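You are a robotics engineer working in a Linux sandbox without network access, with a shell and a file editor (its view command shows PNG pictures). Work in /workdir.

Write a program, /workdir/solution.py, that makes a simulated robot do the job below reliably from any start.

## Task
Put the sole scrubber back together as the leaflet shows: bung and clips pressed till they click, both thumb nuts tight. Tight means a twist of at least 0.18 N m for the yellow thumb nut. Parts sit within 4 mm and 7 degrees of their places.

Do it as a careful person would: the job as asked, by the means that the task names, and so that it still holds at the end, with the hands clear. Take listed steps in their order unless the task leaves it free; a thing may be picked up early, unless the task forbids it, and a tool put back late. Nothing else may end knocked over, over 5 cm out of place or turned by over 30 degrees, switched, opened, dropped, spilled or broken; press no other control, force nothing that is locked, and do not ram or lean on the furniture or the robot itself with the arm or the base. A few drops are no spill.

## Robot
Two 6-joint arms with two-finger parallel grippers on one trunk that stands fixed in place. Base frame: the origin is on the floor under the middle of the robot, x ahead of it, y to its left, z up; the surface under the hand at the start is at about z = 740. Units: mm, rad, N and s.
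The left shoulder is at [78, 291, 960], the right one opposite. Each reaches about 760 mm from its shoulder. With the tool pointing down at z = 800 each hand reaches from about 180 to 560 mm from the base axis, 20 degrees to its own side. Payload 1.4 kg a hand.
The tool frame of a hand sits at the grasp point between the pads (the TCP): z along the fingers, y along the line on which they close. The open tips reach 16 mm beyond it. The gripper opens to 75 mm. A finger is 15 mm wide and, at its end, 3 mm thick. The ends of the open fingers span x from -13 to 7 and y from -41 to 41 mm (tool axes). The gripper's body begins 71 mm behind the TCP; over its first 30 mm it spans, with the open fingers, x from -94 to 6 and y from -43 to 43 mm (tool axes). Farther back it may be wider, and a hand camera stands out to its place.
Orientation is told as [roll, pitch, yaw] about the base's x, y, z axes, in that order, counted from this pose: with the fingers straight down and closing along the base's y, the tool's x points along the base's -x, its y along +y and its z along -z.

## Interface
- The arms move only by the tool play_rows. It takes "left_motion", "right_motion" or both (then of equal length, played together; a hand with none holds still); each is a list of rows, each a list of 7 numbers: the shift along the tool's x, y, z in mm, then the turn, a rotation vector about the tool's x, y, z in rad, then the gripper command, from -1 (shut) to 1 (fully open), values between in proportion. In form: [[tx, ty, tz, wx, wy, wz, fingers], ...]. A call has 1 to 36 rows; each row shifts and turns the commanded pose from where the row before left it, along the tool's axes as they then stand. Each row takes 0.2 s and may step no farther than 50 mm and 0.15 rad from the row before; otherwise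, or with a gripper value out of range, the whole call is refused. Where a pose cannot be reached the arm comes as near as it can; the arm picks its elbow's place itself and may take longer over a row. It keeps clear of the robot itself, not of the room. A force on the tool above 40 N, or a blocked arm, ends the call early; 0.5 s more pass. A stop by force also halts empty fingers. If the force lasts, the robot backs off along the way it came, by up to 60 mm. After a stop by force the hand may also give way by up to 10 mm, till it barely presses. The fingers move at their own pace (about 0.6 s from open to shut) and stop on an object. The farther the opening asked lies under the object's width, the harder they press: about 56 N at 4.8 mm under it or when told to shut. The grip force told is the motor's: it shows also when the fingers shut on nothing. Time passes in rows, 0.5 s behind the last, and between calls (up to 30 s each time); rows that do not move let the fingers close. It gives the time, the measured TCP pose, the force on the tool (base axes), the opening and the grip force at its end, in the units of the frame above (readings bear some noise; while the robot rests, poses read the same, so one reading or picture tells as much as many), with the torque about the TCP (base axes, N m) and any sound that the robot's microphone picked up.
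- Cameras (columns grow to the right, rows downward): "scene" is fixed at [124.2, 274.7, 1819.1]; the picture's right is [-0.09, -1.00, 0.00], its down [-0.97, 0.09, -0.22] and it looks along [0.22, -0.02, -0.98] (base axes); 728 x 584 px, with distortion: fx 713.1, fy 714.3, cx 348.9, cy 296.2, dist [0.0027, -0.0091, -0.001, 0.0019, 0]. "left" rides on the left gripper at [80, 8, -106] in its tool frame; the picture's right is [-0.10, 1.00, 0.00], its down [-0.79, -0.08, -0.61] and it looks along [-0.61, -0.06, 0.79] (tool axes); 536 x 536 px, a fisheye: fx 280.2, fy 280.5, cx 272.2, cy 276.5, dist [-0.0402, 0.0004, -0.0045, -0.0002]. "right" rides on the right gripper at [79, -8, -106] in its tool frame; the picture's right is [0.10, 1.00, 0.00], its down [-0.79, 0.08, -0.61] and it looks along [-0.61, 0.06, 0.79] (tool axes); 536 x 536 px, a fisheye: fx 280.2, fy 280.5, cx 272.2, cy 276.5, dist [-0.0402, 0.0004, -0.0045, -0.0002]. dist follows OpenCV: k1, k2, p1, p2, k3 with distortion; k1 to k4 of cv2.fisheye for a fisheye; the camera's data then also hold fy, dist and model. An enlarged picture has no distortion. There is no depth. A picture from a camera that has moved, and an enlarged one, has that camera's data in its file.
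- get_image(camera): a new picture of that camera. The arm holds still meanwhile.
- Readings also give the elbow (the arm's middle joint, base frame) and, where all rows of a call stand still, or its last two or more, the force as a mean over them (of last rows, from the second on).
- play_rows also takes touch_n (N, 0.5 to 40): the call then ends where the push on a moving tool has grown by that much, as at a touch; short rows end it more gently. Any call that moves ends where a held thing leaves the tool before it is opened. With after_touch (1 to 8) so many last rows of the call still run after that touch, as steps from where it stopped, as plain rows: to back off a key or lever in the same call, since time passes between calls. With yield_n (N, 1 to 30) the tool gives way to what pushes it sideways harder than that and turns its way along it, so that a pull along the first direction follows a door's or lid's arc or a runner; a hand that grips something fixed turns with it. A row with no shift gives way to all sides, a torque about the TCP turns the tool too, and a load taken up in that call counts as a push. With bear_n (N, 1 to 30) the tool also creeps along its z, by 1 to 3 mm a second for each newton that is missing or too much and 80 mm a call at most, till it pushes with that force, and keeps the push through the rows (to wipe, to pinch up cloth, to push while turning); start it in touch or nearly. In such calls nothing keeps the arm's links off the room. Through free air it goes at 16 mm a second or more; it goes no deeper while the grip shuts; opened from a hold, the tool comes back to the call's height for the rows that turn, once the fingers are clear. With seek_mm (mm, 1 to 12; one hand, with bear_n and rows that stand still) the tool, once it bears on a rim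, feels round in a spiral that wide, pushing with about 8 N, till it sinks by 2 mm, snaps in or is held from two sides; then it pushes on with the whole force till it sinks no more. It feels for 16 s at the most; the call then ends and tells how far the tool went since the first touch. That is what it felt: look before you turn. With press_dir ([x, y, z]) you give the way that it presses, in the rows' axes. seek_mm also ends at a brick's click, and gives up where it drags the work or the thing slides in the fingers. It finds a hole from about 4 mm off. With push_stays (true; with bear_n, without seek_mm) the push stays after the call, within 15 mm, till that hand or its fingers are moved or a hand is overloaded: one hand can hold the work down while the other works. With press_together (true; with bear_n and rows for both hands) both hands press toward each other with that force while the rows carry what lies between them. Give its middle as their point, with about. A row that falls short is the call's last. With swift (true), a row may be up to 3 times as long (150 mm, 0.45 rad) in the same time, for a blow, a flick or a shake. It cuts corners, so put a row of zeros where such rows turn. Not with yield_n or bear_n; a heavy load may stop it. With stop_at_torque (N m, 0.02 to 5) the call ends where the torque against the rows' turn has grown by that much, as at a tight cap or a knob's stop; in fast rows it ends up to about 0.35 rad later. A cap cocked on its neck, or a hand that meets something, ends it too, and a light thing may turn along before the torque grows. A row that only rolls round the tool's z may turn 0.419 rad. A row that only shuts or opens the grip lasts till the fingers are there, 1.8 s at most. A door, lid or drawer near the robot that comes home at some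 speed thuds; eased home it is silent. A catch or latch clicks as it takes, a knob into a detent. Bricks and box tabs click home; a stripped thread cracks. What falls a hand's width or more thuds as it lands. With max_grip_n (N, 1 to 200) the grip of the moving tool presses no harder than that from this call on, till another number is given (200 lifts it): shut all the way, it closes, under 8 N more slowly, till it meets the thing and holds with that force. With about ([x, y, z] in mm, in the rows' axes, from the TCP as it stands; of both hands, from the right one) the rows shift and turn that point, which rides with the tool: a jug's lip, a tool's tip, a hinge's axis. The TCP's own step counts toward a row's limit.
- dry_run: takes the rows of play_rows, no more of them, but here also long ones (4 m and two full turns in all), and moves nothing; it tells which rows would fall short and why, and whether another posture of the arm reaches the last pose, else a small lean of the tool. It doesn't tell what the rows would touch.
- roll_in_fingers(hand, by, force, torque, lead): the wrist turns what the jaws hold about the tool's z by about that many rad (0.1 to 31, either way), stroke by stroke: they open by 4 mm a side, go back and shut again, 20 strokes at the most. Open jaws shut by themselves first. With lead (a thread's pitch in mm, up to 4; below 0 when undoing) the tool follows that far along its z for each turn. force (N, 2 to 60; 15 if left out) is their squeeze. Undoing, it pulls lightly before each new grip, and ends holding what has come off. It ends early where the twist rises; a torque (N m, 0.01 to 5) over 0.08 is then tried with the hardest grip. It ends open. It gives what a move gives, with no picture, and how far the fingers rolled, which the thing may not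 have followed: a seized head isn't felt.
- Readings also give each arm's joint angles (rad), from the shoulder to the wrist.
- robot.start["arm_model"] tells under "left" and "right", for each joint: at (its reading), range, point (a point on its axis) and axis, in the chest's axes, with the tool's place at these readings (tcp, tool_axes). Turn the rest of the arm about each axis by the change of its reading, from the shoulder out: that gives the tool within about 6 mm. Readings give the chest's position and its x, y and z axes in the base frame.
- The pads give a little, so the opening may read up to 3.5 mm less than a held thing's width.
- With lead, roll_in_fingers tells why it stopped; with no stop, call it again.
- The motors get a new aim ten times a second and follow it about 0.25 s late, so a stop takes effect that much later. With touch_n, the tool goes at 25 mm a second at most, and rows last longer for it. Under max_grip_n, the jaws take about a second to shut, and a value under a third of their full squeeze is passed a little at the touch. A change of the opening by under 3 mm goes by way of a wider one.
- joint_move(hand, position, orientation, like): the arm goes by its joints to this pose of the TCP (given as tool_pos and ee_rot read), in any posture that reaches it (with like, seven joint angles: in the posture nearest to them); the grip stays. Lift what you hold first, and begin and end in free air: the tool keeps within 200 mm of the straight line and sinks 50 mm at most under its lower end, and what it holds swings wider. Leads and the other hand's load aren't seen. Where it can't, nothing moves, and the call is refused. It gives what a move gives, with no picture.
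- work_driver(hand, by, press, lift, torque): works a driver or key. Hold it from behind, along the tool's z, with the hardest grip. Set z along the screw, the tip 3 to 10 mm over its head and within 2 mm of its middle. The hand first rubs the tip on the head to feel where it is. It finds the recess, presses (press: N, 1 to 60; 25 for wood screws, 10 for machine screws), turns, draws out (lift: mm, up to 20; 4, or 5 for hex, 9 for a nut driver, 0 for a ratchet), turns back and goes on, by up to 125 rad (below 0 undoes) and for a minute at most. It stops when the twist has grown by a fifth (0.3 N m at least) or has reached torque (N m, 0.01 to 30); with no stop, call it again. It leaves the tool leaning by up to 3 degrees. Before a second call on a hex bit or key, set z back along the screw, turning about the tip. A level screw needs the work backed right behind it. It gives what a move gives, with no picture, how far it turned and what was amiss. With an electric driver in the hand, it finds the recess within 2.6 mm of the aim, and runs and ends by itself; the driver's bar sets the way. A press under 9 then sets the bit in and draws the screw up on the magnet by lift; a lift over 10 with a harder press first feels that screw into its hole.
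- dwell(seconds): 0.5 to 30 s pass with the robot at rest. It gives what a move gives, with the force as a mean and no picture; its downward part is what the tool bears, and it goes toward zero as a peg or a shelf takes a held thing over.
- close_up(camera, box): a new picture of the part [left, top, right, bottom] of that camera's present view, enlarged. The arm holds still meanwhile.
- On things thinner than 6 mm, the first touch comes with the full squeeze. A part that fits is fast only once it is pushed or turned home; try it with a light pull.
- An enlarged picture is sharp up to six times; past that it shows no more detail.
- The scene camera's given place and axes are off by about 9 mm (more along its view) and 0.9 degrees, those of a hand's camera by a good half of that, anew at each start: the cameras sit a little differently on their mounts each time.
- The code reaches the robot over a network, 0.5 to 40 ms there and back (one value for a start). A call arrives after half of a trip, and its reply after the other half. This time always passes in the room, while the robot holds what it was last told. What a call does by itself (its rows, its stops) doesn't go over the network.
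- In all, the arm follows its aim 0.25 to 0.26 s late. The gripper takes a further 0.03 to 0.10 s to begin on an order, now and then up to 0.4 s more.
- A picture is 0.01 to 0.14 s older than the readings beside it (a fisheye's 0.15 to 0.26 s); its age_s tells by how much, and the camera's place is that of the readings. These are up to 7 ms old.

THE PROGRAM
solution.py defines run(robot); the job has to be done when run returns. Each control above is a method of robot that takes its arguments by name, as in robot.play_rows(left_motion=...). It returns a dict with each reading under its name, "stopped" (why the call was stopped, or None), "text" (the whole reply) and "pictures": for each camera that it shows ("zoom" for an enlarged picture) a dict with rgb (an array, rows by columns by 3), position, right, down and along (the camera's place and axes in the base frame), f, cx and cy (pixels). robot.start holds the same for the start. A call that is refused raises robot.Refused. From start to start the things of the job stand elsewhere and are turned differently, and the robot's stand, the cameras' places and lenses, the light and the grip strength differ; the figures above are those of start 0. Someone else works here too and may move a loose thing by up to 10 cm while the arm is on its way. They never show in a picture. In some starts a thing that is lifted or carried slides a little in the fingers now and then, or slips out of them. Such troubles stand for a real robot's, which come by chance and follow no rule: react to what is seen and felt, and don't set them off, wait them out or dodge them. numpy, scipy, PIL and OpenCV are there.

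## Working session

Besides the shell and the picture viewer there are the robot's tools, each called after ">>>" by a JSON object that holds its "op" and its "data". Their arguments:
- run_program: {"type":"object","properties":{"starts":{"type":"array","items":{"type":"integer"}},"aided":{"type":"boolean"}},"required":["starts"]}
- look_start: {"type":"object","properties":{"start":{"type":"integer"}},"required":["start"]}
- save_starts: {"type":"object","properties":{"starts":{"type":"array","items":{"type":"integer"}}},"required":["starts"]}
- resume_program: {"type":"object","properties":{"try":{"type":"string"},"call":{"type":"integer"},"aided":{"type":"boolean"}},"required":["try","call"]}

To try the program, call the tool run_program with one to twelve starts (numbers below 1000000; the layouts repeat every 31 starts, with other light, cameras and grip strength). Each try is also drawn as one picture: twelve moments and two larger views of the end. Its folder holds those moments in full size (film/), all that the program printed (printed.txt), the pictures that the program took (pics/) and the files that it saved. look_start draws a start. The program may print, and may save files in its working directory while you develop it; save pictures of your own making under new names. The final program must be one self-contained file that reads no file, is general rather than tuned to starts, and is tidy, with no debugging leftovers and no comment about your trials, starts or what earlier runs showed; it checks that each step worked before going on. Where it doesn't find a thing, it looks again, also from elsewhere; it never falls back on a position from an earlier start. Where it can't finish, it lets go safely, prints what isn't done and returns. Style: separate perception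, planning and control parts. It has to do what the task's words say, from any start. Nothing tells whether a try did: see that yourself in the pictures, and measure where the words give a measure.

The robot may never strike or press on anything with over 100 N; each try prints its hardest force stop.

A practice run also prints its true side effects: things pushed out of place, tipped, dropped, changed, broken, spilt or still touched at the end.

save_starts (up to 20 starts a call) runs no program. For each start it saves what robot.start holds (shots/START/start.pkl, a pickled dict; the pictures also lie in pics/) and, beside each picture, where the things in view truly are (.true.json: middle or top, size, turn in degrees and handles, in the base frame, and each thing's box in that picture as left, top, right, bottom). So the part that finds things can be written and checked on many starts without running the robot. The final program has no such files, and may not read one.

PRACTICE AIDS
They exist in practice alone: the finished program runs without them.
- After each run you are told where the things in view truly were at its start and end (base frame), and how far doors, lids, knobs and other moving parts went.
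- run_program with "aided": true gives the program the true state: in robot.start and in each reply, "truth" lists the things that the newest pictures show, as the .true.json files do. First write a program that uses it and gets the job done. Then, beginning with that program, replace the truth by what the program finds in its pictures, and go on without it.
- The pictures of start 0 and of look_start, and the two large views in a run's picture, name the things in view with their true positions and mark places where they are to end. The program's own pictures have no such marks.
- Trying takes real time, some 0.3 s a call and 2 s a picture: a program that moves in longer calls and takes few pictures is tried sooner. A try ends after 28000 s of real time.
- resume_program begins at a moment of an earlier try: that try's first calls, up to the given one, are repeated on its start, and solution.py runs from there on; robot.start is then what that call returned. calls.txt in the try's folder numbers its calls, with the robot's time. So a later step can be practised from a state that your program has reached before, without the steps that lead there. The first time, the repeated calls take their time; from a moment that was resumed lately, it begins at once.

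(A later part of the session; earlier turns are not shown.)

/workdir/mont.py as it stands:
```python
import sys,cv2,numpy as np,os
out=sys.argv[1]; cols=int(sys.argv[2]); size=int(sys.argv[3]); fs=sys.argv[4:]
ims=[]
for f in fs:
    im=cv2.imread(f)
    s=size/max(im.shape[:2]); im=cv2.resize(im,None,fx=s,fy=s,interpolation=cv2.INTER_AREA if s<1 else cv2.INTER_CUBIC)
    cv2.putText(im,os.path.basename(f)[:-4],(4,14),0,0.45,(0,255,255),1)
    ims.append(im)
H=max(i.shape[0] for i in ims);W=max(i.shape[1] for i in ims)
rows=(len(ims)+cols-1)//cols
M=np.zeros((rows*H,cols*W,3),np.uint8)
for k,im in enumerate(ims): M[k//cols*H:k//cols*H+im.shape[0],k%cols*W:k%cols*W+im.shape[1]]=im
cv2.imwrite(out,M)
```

>>> {"op": "run_program", "data": {"starts": [29,17,13]}}

```text
start 29: the program ran to its end; ended at 55 s after 26 calls; force stops 0; side effects: none; picture: runs/009_start29/film.png
truly, at the start (base frame, mm): steel sieve middle [257.0, 320.0, 748.0], turned -162.0 degrees; blue roller brush middle [450.0, 426.0, 771.0], turned 97.0 degrees; green soap bottle middle [386.0, -205.0, 782.0], turned 16.0 degrees; black side brush middle [422.0, -116.0, 767.0], turned -153.0 degrees; black side brush middle [610.0, -147.0, 767.0], turned -41.0 degrees; red drain bung middle [372.0, 398.0, 760.0], turned -83.0 degrees; orange axle clip middle [246.0, -193.0, 753.0], turned 67.0 degrees; yellow thumb nut middle [294.0, 187.0, 748.0], turned -57.0 degrees; orange axle clip middle [259.0, -39.0, 753.0], turned 98.0 degrees; yellow thumb nut middle [390.0, -288.0, 748.0], turned -130.0 degrees
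truly, at the end (base frame, mm): steel sieve middle [257.0, 320.0, 748.0], turned -162.0 degrees; blue roller brush middle [450.0, 426.0, 771.0], turned 97.0 degrees; green soap bottle middle [386.0, -205.0, 782.0], turned 16.0 degrees; black side brush middle [422.0, -116.0, 767.0], turned -153.0 degrees; black side brush middle [610.0, -147.0, 767.0], turned -41.0 degrees; red drain bung middle [372.0, 398.0, 760.0], turned -83.0 degrees; orange axle clip middle [246.0, -193.0, 753.0], turned 67.0 degrees; yellow thumb nut middle [294.0, 187.0, 748.0], turned -57.0 degrees; yellow thumb nut middle [390.0, -288.0, 748.0], turned -130.0 degrees; left cork footbed middle [335.0, 662.0, 747.0], turned 0.0 degrees; wooden draining board middle [420.0, 404.0, 748.0], turned -83.0 degrees; right sandal sole middle [380.0, 775.0, 748.0], turned 0.0 degrees
[ 26  168s] roller brush [([455.0, 426.0, 768.0], -80, 0, 0.92, 0.9), ([413.0, 725.0, 768.0], -20, 0, 0.75, 0.4), ([-112.0, -589.0, 768.0], -51, 0, 0.58, 0.5), ([318.0, 722.0, 768.0], 70, 0, 0.57, 0.4), ([224.0, -369.0, 768.0], -25, 0, 0.56, 0.6)]
[ 26  168s] axle clip [([263.0, -40.0, 758.0], -80, 0, 0.9, 0.9), ([249.0, -192.0, 758.0], 65, 0, 0.9, 0.7), ([362.0, 417.0, 758.0], -11, 0, 0.58, 0.9), ([391.0, 930.0, 753.0], 99, 90, 0.6, 0.4), ([470.0, 486.0, 758.0], 55, 0, 0.57, 0.9), ([492.0, 950.0, 762.0], -116, 90, 0.59, 0.3), ([356.0, 397.0, 758.0], 0, 0, 0.57, 0.6), ([442.0, 908.0, 762.0], 79, 90, 0.57, 0.4), ([379.0, 390.0, 758.0], -70, 180, 0.55, 0.4), ([431.0, 405.0, 759.0], -20, 90, 0.55, 0.4)]
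[ 26  168s] side brush [([412.0, -109.0, 772.0], 70, 90, 0.9, 0.7), ([600.0, -144.0, 772.0], -90, 0, 0.87, 0.6), ([454.0, 424.0, 772.0], 100, 90, 0.87, 0.5), ([458.0, 388.0, 772.0], -60, 90, 0.82, 0.5), ([354.0, -348.0, 772.0], -165, 90, 0.78, 0.7), ([243.0, -349.0, 772.0], 4, 90, 0.78, 0.6), ([312.0, -346.0, 772.0], 175, 90, 0.75, 0.4), ([428.0, -350.0, 772.0], 30, 90, 0.72, 0.4), ([478.0, 223.0, 772.0], 0, 90, 0.7, 0.7), ([479.0, 634.0, 772.0], 75, 90, 0.69, 0.5), ([323.0, -459.0, 772.0], -176, 90, 0.68, 0.4), ([417.0, -577.0, 772.0], -90, 0, 0.66, 0.4), ([286.0, -821.0, 772.0], -170, 90, 0.65, 0.5), ([280.0, -577.0, 772.0], -90, 0, 0.63, 0.4), ([636.0, -636.0, 772.0], -90, 0, 0.61, 0.4), ([170.0, 97.0, 772.0], 180, 90, 0.59, 0.9), ([173.0, 264.0, 772.0], -11, 90, 0.58, 0.7), ([386.0, -197.0, 772.0], 60, 90, 0.57, 0.8), ([170.0, -2.0, 772.0], 4, 90, 0.56, 0.8), ([348.0, -628.0, 772.0], -126, 90, 0.57, 0.4), ([428.0, 249.0, 772.0], 70, 90, 0.56, 0.7), ([560.0, -559.0, 772.0], 35, 90, 0.58, 0.3), ([183.0, 549.0, 772.0], -5, 90, 0.57, 0.4), ([291.0, -389.0, 772.0], -20, 90, 0.55, 0.7), ([318.0, 710.0, 772.0], 175, 90, 0.56, 0.4)]
[ 26  168s] thumb nut [([297.0, 186.0, 753.0], -90, 0, 0.93, 1.0), ([389.0, -288.0, 753.0], -90, 0, 0.91, 0.7), ([264.0, 933.0, 759.0], -111, 90, 0.7, 0.4), ([647.0, 1049.0, 759.0], 4, 90, 0.68, 0.3), ([646.0, 981.0, 759.0], -6, 90, 0.66, 0.3)]
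[ 26  168s] soap bottle [([385.0, -204.0, 787.0], -90, 0, 0.82, 0.6)]
[ 26  168s] board [([463.0, 949.0, 749.0], -100, 0, 0.86, 0.3), ([372.0, 944.0, 749.0], -90, 0, 0.8, 0.4), ([417.0, 394.0, 749.0], -80, 0, 0.73, 0.5), ([-275.0, -749.0, 749.0], -40, 0, 0.67, 0.4), ([349.0, 664.0, 749.0], 39, 0, 0.64, 0.5), ([428.0, 311.0, 749.0], 0, 0, 0.62, 0.4)]
[ 26  168s] CHECKPOINT survey
[ 26  168s] end

start 17: the program ran to its end; ended at 55 s after 26 calls; force stops 0; side effects: none; picture: runs/009_start17/film.png
truly, at the start (base frame, mm): steel sieve middle [558.0, 156.0, 748.0], turned 45.0 degrees; blue roller brush middle [740.0, 85.0, 771.0], turned -130.0 degrees; green soap bottle middle [357.0, -149.0, 782.0], turned -94.0 degrees; black side brush middle [442.0, -417.0, 767.0], turned 110.0 degrees; black side brush middle [383.0, -285.0, 767.0], turned -131.0 degrees; red drain bung middle [678.0, 138.0, 760.0], turned -130.0 degrees; orange axle clip middle [704.0, 249.0, 753.0], turned 27.0 degrees; yellow thumb nut middle [256.0, -214.0, 748.0], turned 57.0 degrees; orange axle clip middle [470.0, -210.0, 753.0], turned 72.0 degrees; yellow thumb nut middle [510.0, 72.0, 748.0], turned 142.0 degrees
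truly, at the end (base frame, mm): steel sieve middle [558.0, 156.0, 748.0], turned 45.0 degrees; blue roller brush middle [740.0, 85.0, 771.0], turned -130.0 degrees; green soap bottle middle [357.0, -149.0, 782.0], turned -94.0 degrees; black side brush middle [442.0, -417.0, 767.0], turned 110.0 degrees; black side brush middle [383.0, -285.0, 767.0], turned -131.0 degrees; red drain bung middle [678.0, 138.0, 760.0], turned -130.0 degrees; orange axle clip middle [704.0, 249.0, 753.0], turned 27.0 degrees; yellow thumb nut middle [256.0, -214.0, 748.0], turned 57.0 degrees; orange axle clip middle [470.0, -210.0, 753.0], turned 72.0 degrees; yellow thumb nut middle [510.0, 72.0, 748.0], turned 142.0 degrees
26  169s] sieve [([559.0, 158.0, 749.0], -135, 0, 0.93, 0.8)]
[ 26  169s] roller brush [([750.0, 82.0, 764.0], -130, 0, 0.93, 0.7), ([956.0, 451.0, 764.0], -55, 0, 0.74, 0.3), ([200.0, -40.0, 764.0], -20, 0, 0.64, 0.4), ([343.0, 103.0, 764.0], -25, 0, 0.63, 0.3), ([321.0, 201.0, 764.0], -70, 0, 0.6, 0.8), ([264.0, 37.0, 764.0], -35, 0, 0.61, 0.4), ([92.0, -607.0, 764.0], -20, 0, 0.59, 0.6), ([414.0, 195.0, 764.0], -35, 0, 0.57, 0.6), ([215.0, 497.0, 764.0], -85, 0, 0.58, 0.4)]
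[ 26  169s] axle clip [([472.0, -210.0, 754.0], -105, 0, 0.91, 0.8), ([706.0, 251.0, 754.0], 25, 0, 0.9, 0.7), ([727.0, 265.0, 749.0], -150, 90, 0.77, 0.4), ([128.0, 661.0, 754.0], -35, 0, 0.67, 0.5), ([68.0, 640.0, 754.0], -45, 0, 0.6, 0.6), ([1113.0, 577.0, 749.0], 50, 90, 0.58, 0.3), ([750.0, 151.0, 749.0], -140, 90, 0.58, 0.4), ([-83.0, 750.0, 754.0], -75, 0, 0.57, 0.5), ([703.0, 178.0, 749.0], 75, 90, 0.57, 0.4)]
[ 26  169s] side brush [([443.0, -402.0, 768.0], -135, 0, 0.89, 0.6), ([386.0, -276.0, 768.0], -135, 0, 0.88, 0.8), ([741.0, 92.0, 768.0], 55, 90, 0.82, 0.8), ([495.0, -190.0, 768.0], -50, 90, 0.76, 0.9), ([-109.0, -765.0, 768.0], -55, 90, 0.67, 0.5), ([-260.0, 1112.0, 768.0], -125, 90, 0.66, 0.3), ([120.0, -481.0, 768.0], -90, 90, 0.65, 0.3), ([133.0, -405.0, 768.0], -85, 90, 0.63, 0.6), ([225.0, -392.0, 768.0], -50, 90, 0.62, 0.8), ([684.0, 423.0, 768.0], -150, 90, 0.64, 0.3), ([413.0, -135.0, 768.0], 160, 90, 0.62, 0.5), ([331.0, 75.0, 768.0], -130, 90, 0.6, 0.7), ([137.0, -263.0, 768.0], -80, 90, 0.59, 0.8), ([134.0, -121.0, 768.0], 75, 90, 0.58, 0.7), ([-235.0, -674.0, 768.0], -135, 0, 0.59, 0.4), ([655.0, 461.0, 768.0], -50, 90, 0.56, 0.8), ([619.0, 394.0, 768.0], -135, 0, 0.56, 0.6), ([984.0, 380.0, 768.0], -25, 90, 0.57, 0.4), ([269.0, 143.0, 768.0], 135, 90, 0.55, 0.5), ([393.0, 266.0, 768.0], -125, 90, 0.55, 0.5)]
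[ 26  169s] thumb nut [([259.0, -212.0, 749.0], -135, 0, 0.93, 0.9), ([511.0, 74.0, 749.0], -135, 0, 0.93, 0.8), ([999.0, 653.0, 749.0], -135, 0, 0.69, 0.3), ([33.0, 1254.0, 749.0], -135, 180, 0.61, 0.3), ([93.0, 1382.0, 755.0], -180, 90, 0.61, 0.3), ([395.0, -338.0, 749.0], -135, 0, 0.56, 0.5)]
[ 26  169s] soap bottle [([360.0, -146.0, 783.0], -135, 0, 0.89, 0.9)]
[ 26  169s] board [([141.0, 1528.0, 745.0], -70, 0, 0.7, 0.2), ([695.0, 130.0, 745.0], -130, 0, 0.64, 0.7), ([1181.0, 538.0, 745.0], -140, 0, 0.6, 0.3), ([874.0, 393.0, 745.0], -30, 0, 0.58, 0.4), ([-229.0, -778.0, 745.0], -105, 0, 0.55, 0.4)]
[ 26  169s] CHECKPOINT survey
[ 26  169s] end

start 13: the program ran to its end; ended at 51 s after 24 calls; force stops 0; side effects: none; picture: runs/009_start13/film.png
truly, at the start (base frame, mm): steel sieve middle [271.0, 287.0, 748.0], turned 99.0 degrees; blue roller brush middle [375.0, 630.0, 771.0], turned -83.0 degrees; green soap bottle middle [491.0, 21.0, 782.0], turned -115.0 degrees; black side brush middle [355.0, -17.0, 767.0], turned -175.0 degrees; black side brush middle [317.0, 175.0, 767.0], turned -103.0 degrees; red drain bung middle [294.0, 620.0, 760.0], turned -83.0 degrees; orange axle clip middle [261.0, 483.0, 753.0], turned -168.0 degrees; yellow thumb nut middle [493.0, 101.0, 748.0], turned -18.0 degrees; orange axle clip middle [546.0, 262.0, 748.0], turned -17.0 degrees; yellow thumb nut middle [271.0, 71.0, 748.0], turned 134.0 degrees; wooden draining board middle [342.0, 626.0, 748.0], turned -83.0 degrees
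truly, at the end (base frame, mm): steel sieve middle [271.0, 287.0, 748.0], turned 99.0 degrees; blue roller brush middle [375.0, 630.0, 771.0], turned -83.0 degrees; green soap bottle middle [491.0, 21.0, 782.0], turned -115.0 degrees; black side brush middle [355.0, -17.0, 767.0], turned -175.0 degrees; black side brush middle [317.0, 175.0, 767.0], turned -103.0 degrees; red drain bung middle [294.0, 620.0, 760.0], turned -83.0 degrees; orange axle clip middle [261.0, 483.0, 753.0], turned -168.0 degrees; yellow thumb nut middle [493.0, 101.0, 748.0], turned -18.0 degrees; orange axle clip middle [546.0, 262.0, 748.0], turned -17.0 degrees; yellow thumb nut middle [271.0, 71.0, 748.0], turned 134.0 degrees; wooden draining board middle [342.0, 626.0, 748.0], turned -83.0 degrees
), ([201.0, -88.0, 768.0], -29, 0, 0.59, 0.7), ([130.0, 812.0, 768.0], 11, 0, 0.58, 0.6), ([159.0, 323.0, 768.0], 31, 0, 0.57, 0.6), ([137.0, 698.0, 768.0], 7, 0, 0.56, 0.7), ([175.0, 492.0, 768.0], -89, 0, 0.57, 0.4), ([197.0, -622.0, 768.0], 31, 0, 0.55, 0.7)]
[ 24  162s] axle clip [([254.0, 488.0, 758.0], 16, 0, 0.91, 0.7), ([544.0, 273.0, 753.0], -14, 90, 0.78, 0.8), ([-193.0, -657.0, 758.0], 67, 0, 0.66, 0.4), ([268.0, 674.0, 758.0], 6, 0, 0.63, 0.8), ([263.0, 637.0, 758.0], 7, 0, 0.62, 0.6), ([266.0, 593.0, 758.0], 12, 0, 0.6, 0.6), ([268.0, 612.0, 758.0], 1, 180, 0.6, 0.4), ([354.0, 562.0, 767.0], -89, 0, 0.58, 0.5), ([399.0, 576.0, 762.0], -164, 90, 0.57, 0.5), ([-148.0, -692.0, 758.0], 41, 0, 0.55, 0.5)]
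[ 24  162s] side brush [([361.0, -23.0, 772.0], -89, 0, 0.88, 0.6), ([351.0, 614.0, 781.0], 102, 90, 0.83, 0.5), ([357.0, 652.0, 781.0], 96, 90, 0.77, 0.9), ([319.0, 185.0, 772.0], -89, 0, 0.78, 0.7), ([240.0, 609.0, 772.0], -104, 90, 0.71, 0.5), ([508.0, -181.0, 772.0], 136, 90, 0.69, 0.9), ([388.0, -270.0, 772.0], -89, 0, 0.7, 0.5), ([149.0, 1132.0, 772.0], -3, 90, 0.7, 0.3), ([177.0, 96.0, 772.0], 7, 90, 0.67, 0.8), ([338.0, 462.0, 772.0], -74, 90, 0.67, 0.6), ([467.0, 214.0, 772.0], 6, 90, 0.63, 0.9), ([173.0, 576.0, 772.0], 91, 90, 0.65, 0.4), ([145.0, 767.0, 772.0], 1, 90, 0.65, 0.4), ([399.0, -534.0, 772.0], -84, 90, 0.62, 0.8), ([392.0, -114.0, 772.0], 1, 90, 0.63, 0.5), ([156.0, 492.0, 772.0], 87, 90, 0.62, 0.7), ([321.0, -129.0, 772.0], -89, 0, 0.63, 0.4), ([258.0, -278.0, 772.0], -89, 0, 0.61, 0.5), ([160.0, 202.0, 772.0], 1, 90, 0.58, 0.8), ([153.0, 635.0, 772.0], 162, 90, 0.6, 0.3), ([-69.0, -671.0, 772.0], 177, 90, 0.59, 0.6), ([381.0, -168.0, 772.0], -3, 90, 0.57, 1.0), ([158.0, 727.0, 772.0], -3, 90, 0.6, 0.4), ([315.0, -744.0, 772.0], -149, 90, 0.58, 0.6), ([160.0, 306.0, 772.0], 6, 90, 0.57, 0.8), ([287.0, -173.0, 772.0], -3, 90, 0.56, 0.9), ([-172.0, 706.0, 772.0], -74, 90, 0.56, 0.4), ([154.0, 997.0, 772.0], -3, 90, 0.56, 0.4), ([191.0, -134.0, 772.0], -89, 0, 0.56, 0.4)]
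[ 24  162s] thumb nut [([494.0, 112.0, 753.0], -89, 0, 0.92, 0.8), ([275.0, 75.0, 753.0], -89, 0, 0.92, 0.8), ([216.0, 1217.0, 759.0], -89, 90, 0.72, 0.3)]
[ 24  162s] soap bottle [([494.0, 32.0, 787.0], -89, 0, 0.91, 0.7)]
[ 24  162s] board [([345.0, 602.0, 749.0], 76, 0, 0.73, 0.4), ([237.0, -837.0, 749.0], -14, 0, 0.69, 0.5), ([345.0, 961.0, 749.0], -19, 0, 0.66, 0.4), ([341.0, 1229.0, 749.0], 6, 0, 0.61, 0.3)]
[ 24  162s] CHECKPOINT survey
[ 24  162s] end
```

```bash
cd /workdir; grep -v route runs/009_start29/printed.txt | cut -c1-170 | head -26; grep -v route runs/009_start13/printed.txt | cut -c1-170 | head -22; ls runs/009_start29 runs/009_start29/ck; python3 mont.py tmp/a.png 5 380 runs/009_start29/dbg/*.jpg runs/009_start29/pics/*26_scene.png
```

```text
[  0    1s] scrubber [432.4 111.5   0. ] -90 0.89
[ 13   43s] fingers left 1.0 [ 0.   -0.   -0.    6.94 -3.32 -8.55]
[ 25   78s] fingers right 0.93 [-0.   -0.    0.   -5.92 -5.02 -0.21]
[ 25   78s]   base left share 0.99 amount 362 True [-2.05  0.15 -0.94] [ 19.35 -16.39   1.15] chi 1.5
[ 25   78s]   base right share 0.98 amount 364 True [ 0.4  -0.39  0.72] [ 1.3  -7.88  3.84] chi 0.6
[ 25   78s]   base left share 0.97 amount 281 True [-0.46 -0.31 -0.12] [ 6.85 -2.06 -1.39] chi 4.5
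[ 25   79s]   base left share 0.98 amount 293 True [-0.15 -0.07  0.46] [ 1.65 -1.71  1.49] chi 7.3
[ 25   79s]   base left share 0.98 amount 181 True [-0.38  0.22 -0.05] [-1.16 -1.63 -0.4 ] chi 11.1
[ 25   79s]   base right share 0.99 amount 306 True [0.07 0.69 0.46] [-2.29  0.31  1.32] chi 3.0
[ 25   79s]   base right share 0.96 amount 234 True [-0.21 -0.21  0.1 ] [-1.14 -1.5   1.12] chi 5.6
[ 25   79s]   base right share 0.98 amount 231 True [-0.09  0.04  0.09] [ 1.59  0.39 -0.66] chi 2.7
[ 25   79s]   base right share 0.97 amount 244 True [-0.06  0.07  0.09] [ 0.41 -0.13 -1.02] chi 2.7
[ 25   79s]   base left share 1.00 amount 184 True [-1.11  0.33 -0.08] [ 0.1  -6.21 -3.47] chi 33.8
[ 25   79s]   base right share 0.98 amount 130 True [-0.04 -0.13 -0.21] [-0.89 -0.46  0.28] chi 3.6
[ 25   79s]   base left share 0.95 amount 111 True [-0.18  0.76  0.29] [ 0.77  0.23 -0.17] chi 7.3
[ 25   79s]   base left share 0.00 amount 0 False [0. 0. 0.] [0. 0. 0.] 
[ 25   79s]   base right share 0.00 amount 0 False [0. 0. 0.] [0. 0. 0.] 
[ 26   83s] overview 0.77 166 [ -0.     0.01   0.02 -13.35  10.43 -11.48]
[ 26   87s] leaflet [-268.7   115.99  -68.  ] 0 0.56
[ 26  168s] base [423.32  87.78 812.6   -1.58] [ 0.47  1.07 -1.46  0.2   0.57  1.4   0.28 -0.67] [-0.89  0.38 -0.18 -0.13 -1.38  0.15 -0.42 -0.78]
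[ 26  168s] drain bung [([381.0, 392.0, 756.0], -90, 0, 0.94, 0.8), ([387.0, 417.0, 756.0], -90, 180, 0.85, 0.7), ([371.0, 428.0, 756.0], -60, 90, 0.85, 0.4), ([479.0, 60
[ 26  168s] sieve [([260.0, 319.0, 753.0], 18, 0, 0.95, 0.7)]
[ 26  168s] roller brush [([455.0, 426.0, 768.0], -80, 0, 0.92, 0.9), ([413.0, 725.0, 768.0], -20, 0, 0.75, 0.4), ([-112.0, -589.0, 768.0], -51, 0, 0.58, 0.5), ([318.0, 7
[ 26  168s] axle clip [([263.0, -40.0, 758.0], -80, 0, 0.9, 0.9), ([249.0, -192.0, 758.0], 65, 0, 0.9, 0.7), ([362.0, 417.0, 758.0], -11, 0, 0.58, 0.9), ([391.0, 930.0, 7
[ 26  168s] side brush [([412.0, -109.0, 772.0], 70, 90, 0.9, 0.7), ([600.0, -144.0, 772.0], -90, 0, 0.87, 0.6), ([454.0, 424.0, 772.0], 100, 90, 0.87, 0.5), ([458.0, 388
[ 26  168s] thumb nut [([297.0, 186.0, 753.0], -90, 0, 0.93, 1.0), ([389.0, -288.0, 753.0], -90, 0, 0.91, 0.7), ([264.0, 933.0, 759.0], -111, 90, 0.7, 0.4), ([647.0, 1049
[  0    1s] scrubber [418.2  335.38   0.  ] -93 0.85
[ 13   41s] fingers left 1.0 [ 0.   -0.    0.    2.52 -6.99 -6.38]
[ 23   71s] fingers right 1.0 [-0.   -0.    0.   -7.77 -0.4   3.34]
[ 23   71s]   base left share 0.98 amount 379 True [-0.01  0.88  1.42] [-7.03  1.07  1.95] chi 0.3
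[ 23   71s]   base right share 0.92 amount 249 True [-3.49 -1.55  0.79] [ 13.78  -2.09 -10.02] chi 7.4
[ 23   71s]   base left share 0.99 amount 264 True [-0.53 -0.01  0.28] [ 0.51 -0.33 -0.25] chi 2.1
[ 23   71s]   base right share 0.93 amount 225 True [-0.24 -0.12  0.13] [ 1.56 -1.3  -0.18] chi 1.7
[ 23   71s]   base right share 0.91 amount 208 True [-0.08 -0.23 -0.19] [-0.47  0.21 -2.88] chi 7.0
[ 23   71s]   base left share 0.99 amount 243 True [-0.22 -0.12  0.13] [ 1.2  -2.13 -0.37] chi 11.6
[ 23   71s]   base right share 0.87 amount 129 True [-0.55 -0.18  0.15] [ 2.29 -2.26 -1.34] chi 12.3
[ 23   72s]   base left share 0.98 amount 236 True [ 0.21 -0.64 -0.08] [2.15 2.24 0.09] chi 9.6
[ 23   72s]   base left share 0.99 amount 204 True [-0.23  0.58  0.1 ] [-3.13  0.27  2.7 ] chi 12.6
[ 23   72s]   base left share 0.95 amount 150 True [-0.15 -0.22 -0.16] [ 1.55  1.76 -0.32] chi 14.2
[ 23   72s]   base left share 0.99 amount 152 True [-0.48  0.4  -0.08] [-1.28 -0.83  1.11] chi 5.3
[ 23   72s]   base right share 0.00 amount 0 False [0. 0. 0.] [0. 0. 0.] 
[ 23   72s]   base right share 0.00 amount 0 False [0. 0. 0.] [0. 0. 0.] 
[ 24   75s] overview 0.97 228 [ 0.02  0.   -0.04 34.77 30.13 14.44]
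[ 24   78s] leaflet [-305.7    94.99  -68.  ] 0 0.68
[ 24  162s] base [416.23 347.98 812.49  -1.55] [-1.55  0.57 -1.27  1.56 -0.53  0.66 -0.   -0.06] [ 1.93  1.79 -2.36 -1.13  1.58 -0.85 -0.01 -0.88]
[ 24  162s] drain bung [([283.0, 625.0, 764.0], -89, 0, 0.93, 0.8), ([455.0, 879.0, 755.0], -89, 0, 0.87, 0.4), ([288.0, 657.0, 756.0], -113, 90, 0.83, 0.4), ([472.0, 942
[ 24  162s] sieve [([268.0, 291.0, 752.0], -81, 0, 0.96, 0.7)]
[ 24  162s] roller brush [([366.0, 632.0, 777.0], -78, 0, 0.94, 0.6), ([374.0, 1010.0, 768.0], -39, 0, 0.76, 0.5), ([-108.0, -529.0, 768.0], -68, 0, 0.67, 0.6), ([178.0, 
runs/009_start29:
calls.txt
ck
dbg
film
film.png
log.pkl
pics
printed.txt
solution.py

runs/009_start29/ck:
026_survey.pkl[ WARN:0@0.048] global loadsave.cpp:275 findDecoder imread_('runs/009_start29/pics/*26_scene.png'): can't open/read file: check file path/integrity
Traceback (most recent call last):
  File "/workdir/mont.py", line 6, in <module>
    s=size/max(im.shape[:2]); im=cv2.resize(im,None,fx=s,fy=s,interpolation=cv2.INTER_AREA if s<1 else cv2.INTER_CUBIC)
               ^^^^^^^^
AttributeError: 'NoneType' object has no attribute 'shape'
```

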